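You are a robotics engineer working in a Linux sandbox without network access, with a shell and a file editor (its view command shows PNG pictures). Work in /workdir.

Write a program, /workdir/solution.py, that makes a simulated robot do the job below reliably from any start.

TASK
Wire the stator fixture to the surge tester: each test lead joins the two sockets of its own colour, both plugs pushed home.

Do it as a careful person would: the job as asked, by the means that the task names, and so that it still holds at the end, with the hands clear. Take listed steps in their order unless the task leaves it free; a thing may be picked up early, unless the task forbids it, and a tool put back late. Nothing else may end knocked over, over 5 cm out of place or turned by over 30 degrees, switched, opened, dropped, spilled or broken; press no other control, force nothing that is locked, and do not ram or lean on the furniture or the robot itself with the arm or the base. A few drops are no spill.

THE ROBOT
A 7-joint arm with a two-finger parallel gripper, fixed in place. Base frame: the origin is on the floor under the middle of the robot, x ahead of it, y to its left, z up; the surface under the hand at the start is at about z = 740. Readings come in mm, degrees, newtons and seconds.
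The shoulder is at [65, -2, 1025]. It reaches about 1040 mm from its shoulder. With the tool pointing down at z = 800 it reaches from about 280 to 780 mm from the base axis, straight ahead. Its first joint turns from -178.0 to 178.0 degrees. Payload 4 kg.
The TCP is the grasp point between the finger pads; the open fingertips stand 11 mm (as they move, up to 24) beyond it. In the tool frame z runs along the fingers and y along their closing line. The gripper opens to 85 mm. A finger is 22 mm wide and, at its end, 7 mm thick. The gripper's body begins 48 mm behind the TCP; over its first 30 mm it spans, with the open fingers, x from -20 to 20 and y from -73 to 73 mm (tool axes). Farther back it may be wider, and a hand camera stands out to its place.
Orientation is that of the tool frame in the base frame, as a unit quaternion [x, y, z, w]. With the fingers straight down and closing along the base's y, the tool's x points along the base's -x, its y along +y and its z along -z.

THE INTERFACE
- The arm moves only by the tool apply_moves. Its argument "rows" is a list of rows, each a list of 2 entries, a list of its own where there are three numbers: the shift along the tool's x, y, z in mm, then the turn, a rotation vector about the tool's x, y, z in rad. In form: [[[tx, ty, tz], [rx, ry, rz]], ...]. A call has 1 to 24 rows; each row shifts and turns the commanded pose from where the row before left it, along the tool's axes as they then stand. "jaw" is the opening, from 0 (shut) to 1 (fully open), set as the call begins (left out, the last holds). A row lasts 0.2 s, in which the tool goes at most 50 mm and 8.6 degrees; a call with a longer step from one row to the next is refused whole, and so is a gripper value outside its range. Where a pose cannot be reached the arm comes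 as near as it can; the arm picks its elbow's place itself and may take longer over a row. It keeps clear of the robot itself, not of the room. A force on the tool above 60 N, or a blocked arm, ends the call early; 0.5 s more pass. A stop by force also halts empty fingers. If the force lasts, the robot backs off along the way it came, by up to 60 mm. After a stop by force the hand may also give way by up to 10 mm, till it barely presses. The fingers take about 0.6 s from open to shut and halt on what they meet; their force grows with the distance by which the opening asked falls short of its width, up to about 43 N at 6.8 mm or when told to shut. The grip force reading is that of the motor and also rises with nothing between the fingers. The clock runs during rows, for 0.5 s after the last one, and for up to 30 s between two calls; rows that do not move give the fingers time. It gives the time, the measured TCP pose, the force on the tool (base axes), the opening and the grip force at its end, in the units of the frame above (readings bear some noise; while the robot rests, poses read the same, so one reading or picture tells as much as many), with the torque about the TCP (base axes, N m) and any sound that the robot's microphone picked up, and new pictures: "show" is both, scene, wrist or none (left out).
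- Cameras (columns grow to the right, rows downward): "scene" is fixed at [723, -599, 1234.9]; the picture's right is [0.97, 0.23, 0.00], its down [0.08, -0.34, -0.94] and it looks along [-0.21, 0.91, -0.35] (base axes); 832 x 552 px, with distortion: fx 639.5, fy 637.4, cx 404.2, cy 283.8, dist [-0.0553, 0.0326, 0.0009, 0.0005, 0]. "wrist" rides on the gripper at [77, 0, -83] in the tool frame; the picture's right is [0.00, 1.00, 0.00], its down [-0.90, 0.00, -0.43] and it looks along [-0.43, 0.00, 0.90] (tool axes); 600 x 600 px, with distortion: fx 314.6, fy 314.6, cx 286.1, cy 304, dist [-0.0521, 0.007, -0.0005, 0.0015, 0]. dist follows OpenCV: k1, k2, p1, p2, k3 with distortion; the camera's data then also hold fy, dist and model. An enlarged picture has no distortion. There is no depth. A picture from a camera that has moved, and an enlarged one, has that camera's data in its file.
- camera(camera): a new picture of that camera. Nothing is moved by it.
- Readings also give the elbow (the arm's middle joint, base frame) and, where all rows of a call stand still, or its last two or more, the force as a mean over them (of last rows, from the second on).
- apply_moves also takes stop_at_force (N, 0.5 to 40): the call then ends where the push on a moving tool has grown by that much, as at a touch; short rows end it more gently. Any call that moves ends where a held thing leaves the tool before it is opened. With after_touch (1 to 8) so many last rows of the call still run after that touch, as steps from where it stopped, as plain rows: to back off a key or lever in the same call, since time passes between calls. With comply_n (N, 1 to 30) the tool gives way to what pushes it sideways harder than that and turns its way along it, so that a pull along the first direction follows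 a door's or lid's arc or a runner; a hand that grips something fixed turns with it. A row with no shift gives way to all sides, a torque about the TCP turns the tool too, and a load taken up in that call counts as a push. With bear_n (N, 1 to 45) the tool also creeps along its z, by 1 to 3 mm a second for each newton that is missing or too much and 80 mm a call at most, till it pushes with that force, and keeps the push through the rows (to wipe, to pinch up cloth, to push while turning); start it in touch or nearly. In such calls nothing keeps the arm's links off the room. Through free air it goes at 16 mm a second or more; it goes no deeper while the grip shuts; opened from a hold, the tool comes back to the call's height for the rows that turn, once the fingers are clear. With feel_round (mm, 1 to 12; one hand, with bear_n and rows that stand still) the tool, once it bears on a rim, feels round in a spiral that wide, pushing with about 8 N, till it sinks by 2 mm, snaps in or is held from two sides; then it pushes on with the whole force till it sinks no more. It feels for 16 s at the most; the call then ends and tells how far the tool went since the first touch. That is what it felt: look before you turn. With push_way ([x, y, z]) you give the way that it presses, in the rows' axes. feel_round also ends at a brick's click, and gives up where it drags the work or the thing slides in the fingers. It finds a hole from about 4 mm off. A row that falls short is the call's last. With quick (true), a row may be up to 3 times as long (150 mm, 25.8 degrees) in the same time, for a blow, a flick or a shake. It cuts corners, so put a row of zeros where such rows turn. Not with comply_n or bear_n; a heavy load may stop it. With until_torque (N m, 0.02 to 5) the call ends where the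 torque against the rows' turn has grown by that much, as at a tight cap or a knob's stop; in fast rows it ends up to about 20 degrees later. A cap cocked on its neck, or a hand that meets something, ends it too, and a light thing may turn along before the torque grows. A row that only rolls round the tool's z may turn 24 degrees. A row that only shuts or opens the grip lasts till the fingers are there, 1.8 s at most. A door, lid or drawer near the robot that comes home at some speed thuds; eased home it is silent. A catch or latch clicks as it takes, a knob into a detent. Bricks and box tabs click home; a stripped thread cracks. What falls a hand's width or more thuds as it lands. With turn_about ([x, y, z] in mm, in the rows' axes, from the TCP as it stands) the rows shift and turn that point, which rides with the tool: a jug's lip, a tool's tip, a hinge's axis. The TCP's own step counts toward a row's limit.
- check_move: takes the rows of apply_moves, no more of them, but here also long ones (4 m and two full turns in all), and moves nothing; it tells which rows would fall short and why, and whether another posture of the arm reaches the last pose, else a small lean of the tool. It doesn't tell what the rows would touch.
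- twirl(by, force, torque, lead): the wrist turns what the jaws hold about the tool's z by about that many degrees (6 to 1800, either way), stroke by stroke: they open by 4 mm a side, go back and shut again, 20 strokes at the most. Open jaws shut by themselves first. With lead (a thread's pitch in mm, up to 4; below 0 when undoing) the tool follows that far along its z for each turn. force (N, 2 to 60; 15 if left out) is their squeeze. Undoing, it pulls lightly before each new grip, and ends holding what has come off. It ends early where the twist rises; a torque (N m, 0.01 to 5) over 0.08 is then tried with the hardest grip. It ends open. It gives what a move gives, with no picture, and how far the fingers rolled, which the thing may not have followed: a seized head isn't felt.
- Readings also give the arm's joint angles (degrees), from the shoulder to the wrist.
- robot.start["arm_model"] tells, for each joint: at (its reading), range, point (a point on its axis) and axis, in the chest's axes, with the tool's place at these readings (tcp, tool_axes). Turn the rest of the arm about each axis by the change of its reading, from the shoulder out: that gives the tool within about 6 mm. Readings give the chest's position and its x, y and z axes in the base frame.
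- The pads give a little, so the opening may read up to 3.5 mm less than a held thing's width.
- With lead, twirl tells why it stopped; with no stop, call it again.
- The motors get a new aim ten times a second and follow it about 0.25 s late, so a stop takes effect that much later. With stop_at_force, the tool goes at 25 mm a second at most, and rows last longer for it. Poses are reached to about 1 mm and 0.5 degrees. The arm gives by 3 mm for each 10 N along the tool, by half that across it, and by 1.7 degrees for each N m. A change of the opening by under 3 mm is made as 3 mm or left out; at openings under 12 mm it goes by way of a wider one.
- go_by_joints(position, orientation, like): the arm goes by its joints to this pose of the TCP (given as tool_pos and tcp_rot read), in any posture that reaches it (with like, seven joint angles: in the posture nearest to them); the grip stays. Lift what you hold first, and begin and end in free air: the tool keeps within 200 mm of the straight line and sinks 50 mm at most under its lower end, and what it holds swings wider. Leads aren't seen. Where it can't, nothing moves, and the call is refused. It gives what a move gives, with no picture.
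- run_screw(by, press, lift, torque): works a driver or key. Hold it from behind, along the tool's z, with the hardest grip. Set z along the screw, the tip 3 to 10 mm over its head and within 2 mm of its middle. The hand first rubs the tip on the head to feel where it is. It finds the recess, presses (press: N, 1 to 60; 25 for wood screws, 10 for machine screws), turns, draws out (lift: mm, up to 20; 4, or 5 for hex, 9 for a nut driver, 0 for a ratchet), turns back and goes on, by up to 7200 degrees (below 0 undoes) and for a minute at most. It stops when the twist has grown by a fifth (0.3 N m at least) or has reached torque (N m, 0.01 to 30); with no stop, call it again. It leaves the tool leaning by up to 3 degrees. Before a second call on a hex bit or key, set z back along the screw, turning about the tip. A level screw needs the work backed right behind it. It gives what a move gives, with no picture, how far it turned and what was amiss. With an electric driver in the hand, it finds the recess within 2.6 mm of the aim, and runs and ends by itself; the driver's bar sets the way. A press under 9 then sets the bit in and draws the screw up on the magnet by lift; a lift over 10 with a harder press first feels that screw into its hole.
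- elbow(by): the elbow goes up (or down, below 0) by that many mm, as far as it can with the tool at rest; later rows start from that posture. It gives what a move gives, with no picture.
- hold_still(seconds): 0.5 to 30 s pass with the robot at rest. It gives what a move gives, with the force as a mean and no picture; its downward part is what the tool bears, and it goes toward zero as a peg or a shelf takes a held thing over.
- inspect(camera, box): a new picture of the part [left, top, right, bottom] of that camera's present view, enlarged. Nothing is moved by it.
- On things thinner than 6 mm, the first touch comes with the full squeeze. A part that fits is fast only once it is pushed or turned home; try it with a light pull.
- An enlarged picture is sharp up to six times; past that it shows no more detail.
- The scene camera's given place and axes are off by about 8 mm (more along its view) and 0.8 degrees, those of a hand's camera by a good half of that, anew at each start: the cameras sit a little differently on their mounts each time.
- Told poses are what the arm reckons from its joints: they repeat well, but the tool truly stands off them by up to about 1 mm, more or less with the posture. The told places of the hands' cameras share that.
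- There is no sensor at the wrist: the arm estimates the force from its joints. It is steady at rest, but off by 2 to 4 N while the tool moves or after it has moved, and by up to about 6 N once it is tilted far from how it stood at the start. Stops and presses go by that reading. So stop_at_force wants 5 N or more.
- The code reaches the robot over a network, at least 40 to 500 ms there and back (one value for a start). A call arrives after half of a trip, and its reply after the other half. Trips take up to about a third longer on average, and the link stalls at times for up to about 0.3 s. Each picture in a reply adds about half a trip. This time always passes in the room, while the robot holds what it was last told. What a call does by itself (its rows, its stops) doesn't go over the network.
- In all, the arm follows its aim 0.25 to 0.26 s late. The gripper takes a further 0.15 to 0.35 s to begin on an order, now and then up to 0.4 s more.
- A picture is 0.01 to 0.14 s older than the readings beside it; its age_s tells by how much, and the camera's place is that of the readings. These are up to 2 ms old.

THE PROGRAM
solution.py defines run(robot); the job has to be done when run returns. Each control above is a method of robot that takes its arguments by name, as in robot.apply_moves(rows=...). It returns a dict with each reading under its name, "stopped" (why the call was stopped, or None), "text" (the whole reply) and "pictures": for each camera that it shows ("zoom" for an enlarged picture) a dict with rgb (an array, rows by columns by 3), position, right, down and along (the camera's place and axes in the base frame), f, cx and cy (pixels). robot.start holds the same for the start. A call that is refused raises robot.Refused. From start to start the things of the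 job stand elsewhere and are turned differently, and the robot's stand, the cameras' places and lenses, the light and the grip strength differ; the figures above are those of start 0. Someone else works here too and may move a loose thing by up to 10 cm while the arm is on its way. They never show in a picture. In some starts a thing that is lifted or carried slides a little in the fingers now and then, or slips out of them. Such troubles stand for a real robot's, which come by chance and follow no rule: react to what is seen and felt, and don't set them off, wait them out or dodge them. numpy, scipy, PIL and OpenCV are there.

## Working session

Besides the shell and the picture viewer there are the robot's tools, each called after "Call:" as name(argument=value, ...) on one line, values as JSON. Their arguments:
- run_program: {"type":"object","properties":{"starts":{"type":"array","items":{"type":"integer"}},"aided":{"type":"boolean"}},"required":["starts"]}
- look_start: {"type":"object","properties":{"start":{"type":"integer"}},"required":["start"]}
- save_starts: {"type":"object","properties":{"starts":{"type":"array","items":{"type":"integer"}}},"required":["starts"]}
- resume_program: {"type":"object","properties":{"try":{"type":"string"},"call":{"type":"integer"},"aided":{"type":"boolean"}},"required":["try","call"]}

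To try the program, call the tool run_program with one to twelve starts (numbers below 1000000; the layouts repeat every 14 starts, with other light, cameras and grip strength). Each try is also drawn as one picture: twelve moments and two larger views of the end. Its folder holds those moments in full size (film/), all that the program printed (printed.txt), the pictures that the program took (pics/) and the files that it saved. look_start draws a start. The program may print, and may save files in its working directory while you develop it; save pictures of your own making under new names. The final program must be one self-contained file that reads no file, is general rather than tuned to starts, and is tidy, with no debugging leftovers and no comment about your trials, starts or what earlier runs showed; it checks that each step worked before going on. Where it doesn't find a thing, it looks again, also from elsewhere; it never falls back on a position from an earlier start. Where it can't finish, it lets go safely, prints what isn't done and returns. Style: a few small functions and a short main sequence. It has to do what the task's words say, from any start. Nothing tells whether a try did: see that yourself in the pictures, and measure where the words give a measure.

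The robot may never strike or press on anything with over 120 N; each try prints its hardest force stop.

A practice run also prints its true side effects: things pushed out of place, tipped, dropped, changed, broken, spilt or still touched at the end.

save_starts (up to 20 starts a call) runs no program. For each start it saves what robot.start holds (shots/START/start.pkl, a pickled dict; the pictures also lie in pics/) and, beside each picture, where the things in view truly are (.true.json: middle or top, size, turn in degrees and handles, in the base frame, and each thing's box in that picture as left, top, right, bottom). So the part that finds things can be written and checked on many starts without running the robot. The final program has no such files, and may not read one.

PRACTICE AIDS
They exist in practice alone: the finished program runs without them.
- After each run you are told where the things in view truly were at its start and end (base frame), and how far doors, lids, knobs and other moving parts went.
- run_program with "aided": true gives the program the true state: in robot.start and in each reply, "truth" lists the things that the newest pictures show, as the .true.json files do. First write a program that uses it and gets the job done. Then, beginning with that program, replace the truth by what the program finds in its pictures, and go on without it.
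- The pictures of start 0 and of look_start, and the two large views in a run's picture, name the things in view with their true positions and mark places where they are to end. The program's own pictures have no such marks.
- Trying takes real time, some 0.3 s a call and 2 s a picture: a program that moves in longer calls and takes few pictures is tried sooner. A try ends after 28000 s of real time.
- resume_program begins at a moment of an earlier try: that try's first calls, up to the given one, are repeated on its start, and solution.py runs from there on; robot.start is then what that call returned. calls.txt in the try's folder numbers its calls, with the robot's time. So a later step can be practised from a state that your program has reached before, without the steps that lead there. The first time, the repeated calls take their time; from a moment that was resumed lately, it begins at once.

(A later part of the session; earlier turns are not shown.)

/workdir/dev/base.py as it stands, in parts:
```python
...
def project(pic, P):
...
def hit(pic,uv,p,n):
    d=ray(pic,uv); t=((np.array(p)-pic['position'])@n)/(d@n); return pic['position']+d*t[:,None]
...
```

View /workdir/v/a.png

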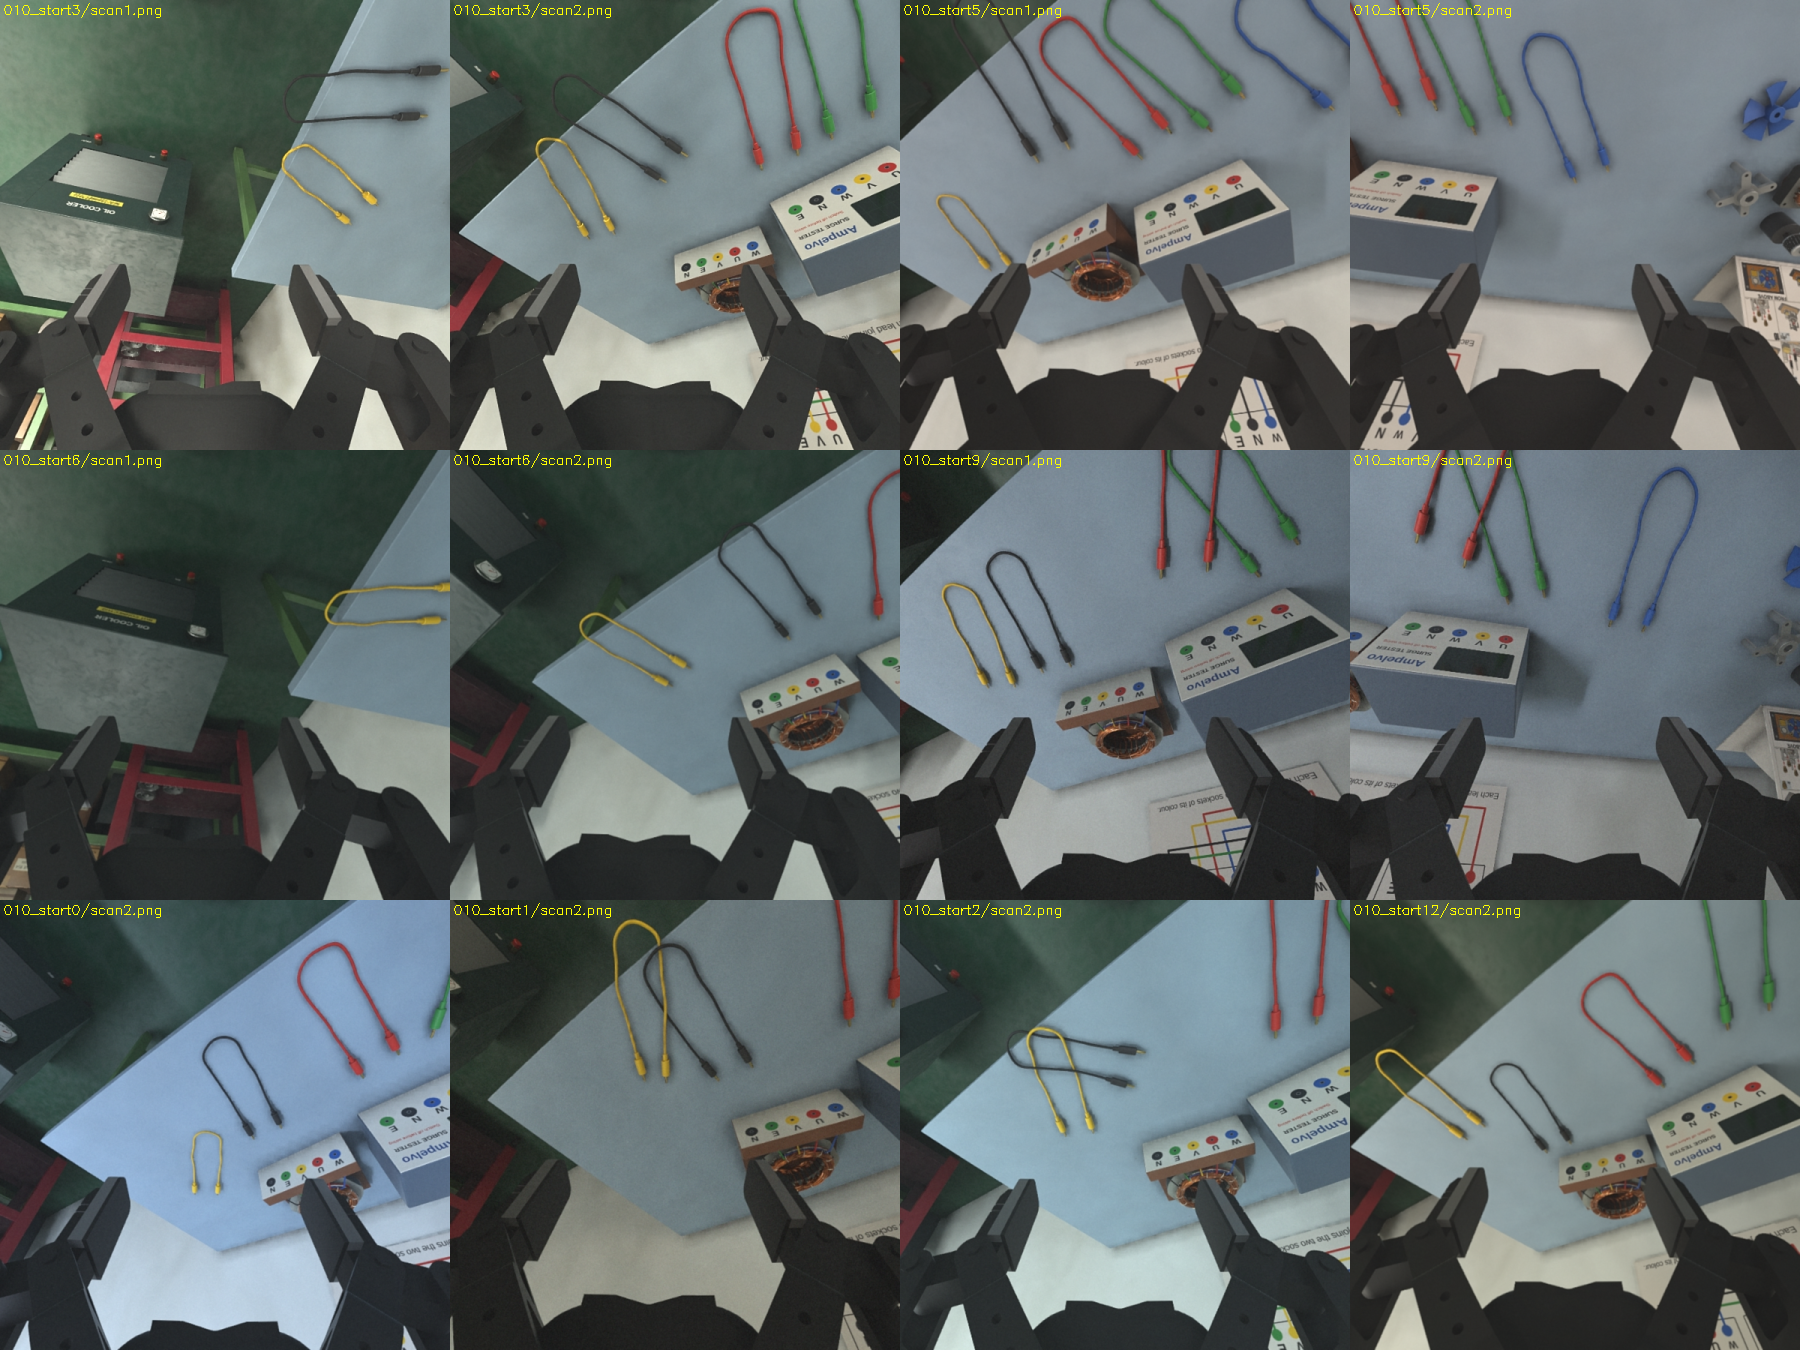

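```bash
cd /workdir && cut -c1-900 runs/011_start8/printed.txt; python3 -c "
import sys; sys.path.insert(0,'dev')
from base import *
# mast from the scene pictures of starts 3 and 4
for s,uvs in ((3,[(790,100),(750,400)]),(4,[(745,50),(700,400)])):
    p=pickle.load(open(f'shots/{s}/start.pkl','rb'))['pictures']['scene']
    print(hit(p,uvs,[-60,0,0],np.array([1,0,0.])).round())
p=pickle.load(open(f'shots/4/start.pkl','rb'))['pictures']['scene']
print(hit(p,[(700,50),(795,50),(660,450),(745,450)],[-60,0,0],np.array([1,0,0.])).round())
"
```

```text
time_s: 10.2
tool_pos: [283.6, 297.3, 1034.7]
tcp_rot: [0.781, -0.621, -0.023, -0.07]
contact_force: [-1.0, 1.4, 0.9]
ft_torque: [-0.19, -0.13, -0.09]
finger_gap: 85.3
grip_force: 0.1
joint angles: [121.9, 11.9, 85.1, 106.6, -17.9, 66.0, -108.3]
elbow: [20.0, 84.8, 1434.9]
chest position: [-0.1, 0.2, 1024.7]
chest axes: [[1.0, 0.0, 0.0], [0.0, 1.0, 0.0], [0.0, 0.0, 1.0]]
stops so far: 1
stopped: the arm was blocked (arm near the robot's body); the commanded pose is now the measured one
{'stopped': None, 'text': "would fall short: row 2, 3 (row 2: the arm would meet the robot's body; short by 0.0 mm and 101.0 degrees; another posture of the arm reaches the last pose)", 'would fall short': "row 2, 3 (row 2: the arm would meet the robot's body; short by 0.0 mm and 101.0 degrees; another posture of the arm reaches the last pose)", 'truth': [{'name': 'blue test lead', 'centre': [212.0, 641.0, 743.0], 'corners': [[305.0, 657.0, 746.0], [276.0, 710.0, 746.0], [146.0, 632.0, 742.0], [163.0, 589.0, 742.0]], 'top_z': 746.0}, {'name': 'blue test plug', 'centre': [298.0, 722.0, 746.0], 'size': [13.0, 13.0, 54.0], 'yaw': -62.0, 'tilt': 90, 'foot_top_z': [740.0, 753.0]}, {'name': 'blue test plug', 'centre': [327.0, 669.0, 746.0], 'size': [13.0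, 13.0, 54.0], 'yaw': -62.0, 'tilt': 90, 'foot_top_z': [740.0, 753.0]}, {'name': 'green test lead', 'centre': [269.0, 400.0, 743.0], 'corners'
[[ -60.  179. 1257.]
 [ -60.  150. 1068.]]
[[ -60.  172. 1180.]
 [ -60.  175.  927.]]
[[ -60.  204. 1180.]
 [ -60.  137. 1181.]
 [ -60.  203.  885.]
 [ -60.  134.  883.]]
```

```bash
cd /workdir && cat > dev/m3.py <<'EOF'
import sys,glob,json; sys.path.insert(0,'dev')
from base import *
np.set_printoptions(suppress=True,linewidth=200,precision=2)
S={}
for s in range(14):
    items=[(pickle.load(open(f'shots/{s}/start.pkl','rb'))['pictures']['wrist'],json.load(open(f'shots/{s}/pics/000_wrist.true.json'))['things'])]
    for f in glob.glob(f'runs/010_start{s}/scan?.pkl'):
        items.append((pickle.load(open(f,'rb')),pickle.load(open(f[:-3]+'truth','rb'))))
    for p,tr in items:
        for t in tr:
            if 'plug' not in t['name']: continue
            c=np.array(t['centre']); col=t['name'].split()[0]
            if (c-p['position'])@p['along']<50: continue
            u,v=project(p,c)[0]
            if not(15<u<585 and 15<v<345): continue
            u,v=int(u),int(v); pa=cv2.blur(p['rgb'].astype(np.float32),(3,3))[v-12:v+13,u-12:u+13]
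            bg=np.percentile(pa.reshape(-1,3),70,axis=0)
            q=pa[6:-6,6:-6].reshape(-1,3); d=np.linalg.norm(np.log(q+8)-np.log(bg+8),axis=1); fg=q[np.argsort(d)[-6:]].mean(0)
            for k,x in ((col,fg),('table',bg)):
                l=np.log(x+8); S.setdefault(k,[]).append([l[0]-l[1],l[2]-l[1],x.max()/bg.max(),*x])
for k,v in S.items():
    v=np.array(v); print(k,len(v)); print(np.percentile(v,[2,50,98],axis=0))
p=pickle.load(open('runs/003_start7/plugz.pkl','rb'))['rgb'].astype(float)
for n,(u,v) in dict(pin=(322,480),pin2=(312,480),red=(322,300),tab=(100,300),sh=(410,300)).items():
    x=p[v-4:v+4,u-3:u+3].mean((0,1)); l=np.log(x+8); print(n,x,np.array([l[0]-l[1],l[2]-l[1]]))
p=pickle.load(open('runs/003_start7/frontz.pkl','rb'))['rgb'].astype(float)
for n,(u,v) in dict(g=(15,312),k=(105,320),b=(195,321),y=(282,321),r=(370,321),w=(220,280)).items():
    x=p[v-3:v+3,u-3:u+3].mean((0,1)); l=np.log(x+8); print(n,x,np.array([l[0]-l[1],l[2]-l[1]]))
EOF
python3 dev/m3.py
```

```text
blue 46
[[ -0.4    0.17   0.78  31.29  42.51  68.29]
 [ -0.28   0.41   0.91  50.32  71.94 113.64]
 [ -0.11   0.55   1.03  90.46 104.12 149.59]]
table 320
[[ -0.32  -0.21   1.    71.19  76.9   76.42]
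 [ -0.09   0.03   1.   109.94 115.66 120.86]
 [  0.31   0.18   1.   151.37 158.86 170.15]]
green 67
[[ -0.66  -0.6    0.56  36.94  64.29  37.89]
 [ -0.53  -0.5    0.88  55.7  102.26  58.96]
 [ -0.18  -0.12   0.99  73.5  126.02  76.22]]
red 77
[[  0.17  -0.11   0.38  46.25  35.22  31.48]
 [  0.86  -0.08   1.07 134.54  52.24  48.61]
 [  0.95   0.06   1.33 166.38  60.85  58.63]]
black 73
[[-0.12 -0.05  0.27 29.17 29.04 28.8 ]
 [-0.02 -0.02  0.4  46.13 48.65 48.61]
 [ 0.05  0.12  0.54 61.01 62.83 63.45]]
yellow 57
[[ -0.    -1.1    0.36  53.31  53.34  28.83]
 [  0.15  -0.92   1.17 148.57 129.17  47.98]
 [  0.23  -0.12   1.45 216.4  177.84  60.02]]
pin [111.29  92.15  55.52] [ 0.17 -0.46]
pin2 [100.58  89.38  59.56] [ 0.11 -0.37]
red [155.21  53.6   47.44] [ 0.97 -0.11]
tab [116.42 120.58 122.  ] [-0.03  0.01]
sh [72.12 72.81 76.44] [-0.01  0.04]
g [50.61 93.5  51.19] [-0.55 -0.54]
k [42.75 41.17 42.42] [0.03 0.03]
b [ 44.92  65.39 108.89] [-0.33  0.47]
y [156.94 122.81  37.89] [ 0.23 -1.05]
r [128.19  42.92  40.75] [ 0.98 -0.04]
w [136.58 130.25 120.58] [ 0.04 -0.07]
```

```bash
cd /workdir && ls && cat dev/base.py && cat dev/exp_common.py && cat dev/mont.py && cat solution.py
```

```text
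dev
pics
runs
shots
solution.py
start0
v
import numpy as np, cv2, pickle, time
from scipy.spatial.transform import Rotation as Rot

def tool_rot(yaw, tilt):
    """fingers down, leaning forward by tilt towards heading yaw; camera behind"""
    return Rot.from_euler('z', yaw, degrees=True) * Rot.from_euler('y', -tilt, degrees=True) * Rot.from_quat([0, 1, 0, 0])

class Arm:
    def __init__(s, robot):
        s.robot = robot; s.last = robot.start; s.n = 0
    @property
    def pos(s): return np.array(s.last['tool_pos'], float)
    @property
    def rot(s): return Rot.from_quat(s.last['tcp_rot'])
    def rows(s, p, r, step=40., turn=8.):
        p0, r0 = s.pos, s.rot
        rv = (r0.inv() * r).as_rotvec()
        n = int(max(1, np.ceil(np.linalg.norm(p - p0) / step), np.ceil(np.degrees(np.linalg.norm(rv)) / turn)))
        return [[(r0 * Rot.from_rotvec(rv * i / n)).inv().apply((p - p0) / n).tolist(), (rv / n).tolist()] for i in range(n)]
    def go(s, p, r=None, step=40., **kw):
        p = np.array(p, float); r = s.rot if r is None else r
        rows = s.rows(p, r, step)
        for i in range(0, len(rows), 24):
            t=time.time()
            s.last = s.robot.apply_moves(rows=rows[i:i + 24], **kw)
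            print('go', p.round(1), '->', s.pos, 'rot err', np.degrees((s.rot.inv()*r).magnitude()).round(2), s.last['contact_force'], s.last['stopped'], s.last['joint angles'], 'gap', s.last['finger_gap'], 't', s.last['time_s'], round(time.time()-t,1))
        return s.last
    def keep(s, name, pic):
        pic = dict(pic); pic['tool_pos'] = s.pos; pic['tcp_rot'] = s.last['tcp_rot']; pic['gap']=s.last['finger_gap']
        pickle.dump(pic, open(name + '.pkl', 'wb'))
        cv2.imwrite(name + '.png', pic['rgb'][..., ::-1])
        return pic
    def pic(s, name, cam='wrist'):
        t=time.time(); r = s.robot.camera(camera=cam)
        s.truth = r.get('truth')
        return s.keep(name, r['pictures'][cam])
    def zoom(s, name, box, cam='wrist'):
        t=time.time(); r = s.robot.inspect(camera=cam, box=[int(b) for b in box])
        return s.keep(name, r['pictures']['zoom'])

def project(pic, P):
    P = np.atleast_2d(P) - pic['position']
    c = np.stack([P @ pic['right'], P @ pic['down'], P @ pic['along']], -1)
    x, y = c[:, 0] / c[:, 2], c[:, 1] / c[:, 2]
    k1, k2, p1, p2, k3 = pic.get('dist', np.zeros(5))
    r2 = x * x + y * y; g = 1 + k1 * r2 + k2 * r2**2 + k3 * r2**3
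    xd = x * g + 2 * p1 * x * y + p2 * (r2 + 2 * x * x); yd = y * g + p1 * (r2 + 2 * y * y) + 2 * p2 * x * y
    return np.stack([pic['f'] * xd + pic['cx'], pic.get('fy', pic['f']) * yd + pic['cy']], -1)

from scipy.optimize import least_squares
class Kin:
    def __init__(s, start):
        m = start['arm_model']; o = np.array(start['chest position']); A = np.array(start['chest axes'])
        s.q0 = np.array(m['at']); s.lim = np.array(m['range']); s.pt = np.array(m['point']) @ A + o; s.ax = np.array(m['axis']) @ A
        s.tcp = np.array(m['tcp']) @ A + o; s.R0 = (np.array(m['tool_axes']) @ A).T
    def fk(s, q):
        R = np.eye(3); t = np.zeros(3); pts = []
        Rs = Rot.from_rotvec(s.ax * np.radians(q - s.q0)[:, None]).as_matrix()
        for Ri, p in zip(Rs, s.pt):
            pts.append(R @ p + t); t = t + R @ (p - Ri @ p); R = R @ Ri
        return R @ s.tcp + t, R @ s.R0, np.array(pts)
    def ik(s, p, r, like, w=None):
        Rt = r.as_matrix(); w = np.array([0, 0, 1, 0, 0, 0, 0.]) if w is None else w
        def res(q):
            a, R, _ = s.fk(q)
            return np.r_[a - p, 300 * Rot.from_matrix(R @ Rt.T).as_rotvec(), 0.02 * w * (q - like)]
        o = least_squares(res, np.clip(like, s.lim[:, 0] + 1, s.lim[:, 1] - 1), bounds=s.lim.T, max_nfev=60)
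        return o.x, np.linalg.norm(o.fun[:6])

def ray(pic,uv):
    K=np.array([[pic['f'],0,pic['cx']],[0,pic.get('fy',pic['f']),pic['cy']],[0,0,1]])
    n=cv2.undistortPoints(np.array(uv,float).reshape(-1,1,2),K,np.array(pic.get('dist',np.zeros(5)),float)).reshape(-1,2)
    return n[:,:1]*pic['right']+n[:,1:]*pic['down']+pic['along']
def hit(pic,uv,p,n):
    d=ray(pic,uv); t=((np.array(p)-pic['position'])@n)/(d@n); return pic['position']+d*t[:,None]
def hv(a): return np.array([np.cos(np.radians(a)), np.sin(np.radians(a)), 0])

def hv(a): return np.array([np.cos(np.radians(a)), np.sin(np.radians(a)), 0])
N=hv(45);U=hv(-45);Z=np.array([0,0,1.])
def show(a,col='red'):
    r=a.robot.camera(camera='wrist')
    for t in r['truth']:
        if col in t['name'] and 'plug' in t['name'] and t['centre'][2]>760: print('   plug gap',round(654.9-13-np.array(t['centre'])@N,1),t['centre'],t['yaw'],t['tilt'])
def rel(a,d,n=1,**kw):
    a.last=a.robot.apply_moves(rows=[[a.rot.inv().apply(np.array(d)/n).tolist(),[0,0,0]]]*n,**kw)
    f=np.array(a.last['contact_force'])
    extra={k:v for k,v in a.last.items() if k not in ('text','pictures','truth','tool_pos','tcp_rot','contact_force','joint angles','elbow','chest position','chest axes',"joints allow a turn about the tool's z of",'grip_force','mean force')}
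    print('n,u,z',round(a.pos@N,1),round(a.pos@U,1),a.pos[2],'pitch',round(np.degrees(np.arcsin(a.rot.apply(Z)@N)),1),'F',round(f@N,1),round(f@U,1),f[2],extra)
import sys,cv2,numpy as np
# mont.py out cols size files...
out,cols,size=sys.argv[1],int(sys.argv[2]),int(sys.argv[3])
ims=[]
for f in sys.argv[4:]:
    im=cv2.imread(f); s=size/max(im.shape[:2]); im=cv2.resize(im,None,fx=s,fy=s,interpolation=cv2.INTER_AREA)
    ims.append((im,f))
H=max(i.shape[0] for i,_ in ims); t=[]
for im,f in ims:
    c=np.zeros((H,size,3),np.uint8); c[:im.shape[0],:im.shape[1]]=im[:,:size]
    cv2.putText(c,'/'.join(f.split('/')[-2:])[-40:],(3,14),0,.45,(0,255,255),1); t.append(c)
while len(t)%cols: t.append(t[0]*0)
cv2.imwrite(out,np.vstack([np.hstack(t[i:i+cols]) for i in range(0,len(t),cols)]))
import numpy as np, cv2, pickle, time
from scipy.spatial.transform import Rotation as Rot

def tool_rot(yaw, tilt):
    """fingers down, leaning forward by tilt towards heading yaw; camera behind"""
    return Rot.from_euler('z', yaw, degrees=True) * Rot.from_euler('y', -tilt, degrees=True) * Rot.from_quat([0, 1, 0, 0])

class Arm:
    def __init__(s, robot):
        s.robot = robot; s.last = robot.start; s.n = 0
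    @property
    def pos(s): return np.array(s.last['tool_pos'], float)
    @property
    def rot(s): return Rot.from_quat(s.last['tcp_rot'])
    def rows(s, p, r, step=40., turn=8.):
        p0, r0 = s.pos, s.rot
        rv = (r0.inv() * r).as_rotvec()
        n = int(max(1, np.ceil(np.linalg.norm(p - p0) / step), np.ceil(np.degrees(np.linalg.norm(rv)) / turn)))
        return [[(r0 * Rot.from_rotvec(rv * i / n)).inv().apply((p - p0) / n).tolist(), (rv / n).tolist()] for i in range(n)]
    def go(s, p, r=None, step=40., **kw):
        p = np.array(p, float); r = s.rot if r is None else r
        rows = s.rows(p, r, step)
        for i in range(0, len(rows), 24):
            t=time.time()
            s.last = s.robot.apply_moves(rows=rows[i:i + 24], **kw)
            print('go', p.round(1), '->', s.pos, 'rot err', np.degrees((s.rot.inv()*r).magnitude()).round(2), s.last['contact_force'], s.last['stopped'], s.last['joint angles'], 'gap', s.last['finger_gap'], 't', s.last['time_s'], round(time.time()-t,1))
        return s.last
    def keep(s, name, pic):
        pic = dict(pic); pic['tool_pos'] = s.pos; pic['tcp_rot'] = s.last['tcp_rot']; pic['gap']=s.last['finger_gap']
        pickle.dump(pic, open(name + '.pkl', 'wb'))
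        cv2.imwrite(name + '.png', pic['rgb'][..., ::-1])
        return pic
    def pic(s, name, cam='wrist'):
        t=time.time(); r = s.robot.camera(camera=cam)
        s.truth = r.get('truth')
        return s.keep(name, r['pictures'][cam])
    def zoom(s, name, box, cam='wrist'):
        t=time.time(); r = s.robot.inspect(camera=cam, box=[int(b) for b in box])
        return s.keep(name, r['pictures']['zoom'])

def project(pic, P):
    P = np.atleast_2d(P) - pic['position']
    c = np.stack([P @ pic['right'], P @ pic['down'], P @ pic['along']], -1)
    x, y = c[:, 0] / c[:, 2], c[:, 1] / c[:, 2]
    k1, k2, p1, p2, k3 = pic.get('dist', np.zeros(5))
    r2 = x * x + y * y; g = 1 + k1 * r2 + k2 * r2**2 + k3 * r2**3
    xd = x * g + 2 * p1 * x * y + p2 * (r2 + 2 * x * x); yd = y * g + p1 * (r2 + 2 * y * y) + 2 * p2 * x * y
    return np.stack([pic['f'] * xd + pic['cx'], pic.get('fy', pic['f']) * yd + pic['cy']], -1)

from scipy.optimize import least_squares
class Kin:
    def __init__(s, start):
        m = start['arm_model']; o = np.array(start['chest position']); A = np.array(start['chest axes'])
        s.q0 = np.array(m['at']); s.lim = np.array(m['range']); s.pt = np.array(m['point']) @ A + o; s.ax = np.array(m['axis']) @ A
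        s.tcp = np.array(m['tcp']) @ A + o; s.R0 = (np.array(m['tool_axes']) @ A).T
    def fk(s, q):
        R = np.eye(3); t = np.zeros(3); pts = []
        Rs = Rot.from_rotvec(s.ax * np.radians(q - s.q0)[:, None]).as_matrix()
        for Ri, p in zip(Rs, s.pt):
            pts.append(R @ p + t); t = t + R @ (p - Ri @ p); R = R @ Ri
        return R @ s.tcp + t, R @ s.R0, np.array(pts)
    def ik(s, p, r, like, w=None):
        Rt = r.as_matrix(); w = np.array([0, 0, 1, 0, 0, 0, 0.]) if w is None else w
        def res(q):
            a, R, _ = s.fk(q)
            return np.r_[a - p, 300 * Rot.from_matrix(R @ Rt.T).as_rotvec(), 0.02 * w * (q - like)]
        o = least_squares(res, np.clip(like, s.lim[:, 0] + 1, s.lim[:, 1] - 1), bounds=s.lim.T, max_nfev=60)
        return o.x, np.linalg.norm(o.fun[:6])

def ray(pic,uv):
    K=np.array([[pic['f'],0,pic['cx']],[0,pic.get('fy',pic['f']),pic['cy']],[0,0,1]])
    n=cv2.undistortPoints(np.array(uv,float).reshape(-1,1,2),K,np.array(pic.get('dist',np.zeros(5)),float)).reshape(-1,2)
    return n[:,:1]*pic['right']+n[:,1:]*pic['down']+pic['along']
def hit(pic,uv,p,n):
    d=ray(pic,uv); t=((np.array(p)-pic['position'])@n)/(d@n); return pic['position']+d*t[:,None]
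def hv(a): return np.array([np.cos(np.radians(a)), np.sin(np.radians(a)), 0])
def run(robot):
    a = Arm(robot); k = Kin(robot.start)
    az=45
    p=np.array([60,0,1050.])+380*hv(az); R=tool_rot(az,15)
    q,e=k.ik(p,R,np.array([az+20,15,45,100,-20,60,-130.]))
    r=robot.go_by_joints(position=p.tolist(),orientation=R.as_quat().tolist(),like=q.tolist())
    print(r['text'])
    for h in (0,):
        print(robot.check_move(rows=[[[0,0,100],[0,0,0]],[[0,0,0],[0,0,3.1]],[[0,0,0],[0,0,3.1]]]))
```

View /workdir/start0/pics/000_scene.png

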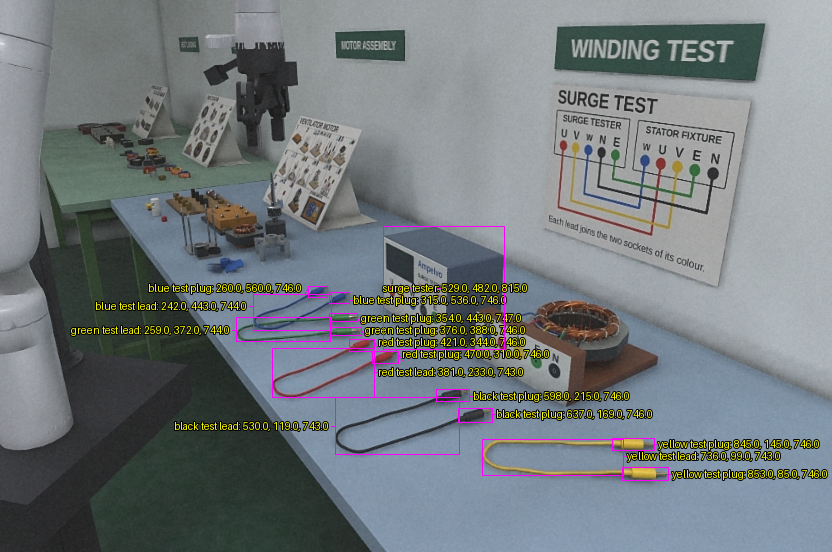

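View /workdir/start0/pics/000_wrist.png

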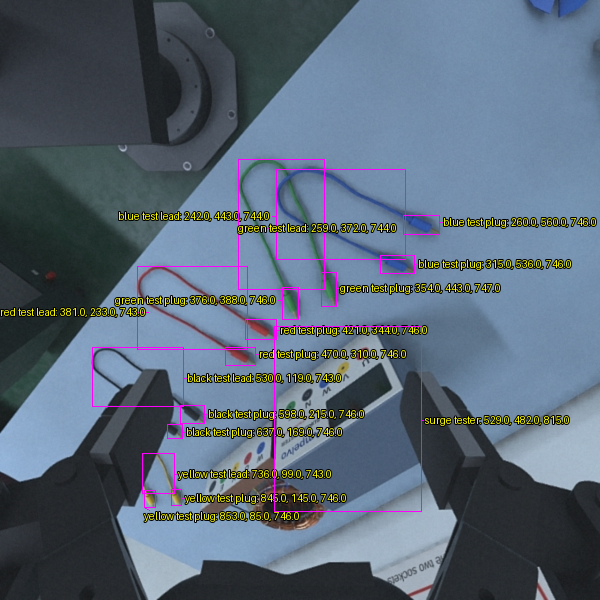

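```bash
cd /workdir && python dev/mont.py v/a.png 3 600 runs/010_start0/scan0.png runs/010_start0/scan2.png runs/010_start0/scan3.png runs/010_start5/scan1.png runs/010_start5/scan2.png runs/010_start5/scan3.png && python dev/mont.py v/b.png 3 600 runs/004_start7/pre.png runs/004_start7/upz.png runs/004_start7/s60.png runs/004_start7/s60z.png runs/004_start7/s25.png runs/004_start7/s25z.png
```

```text
(no output)
```

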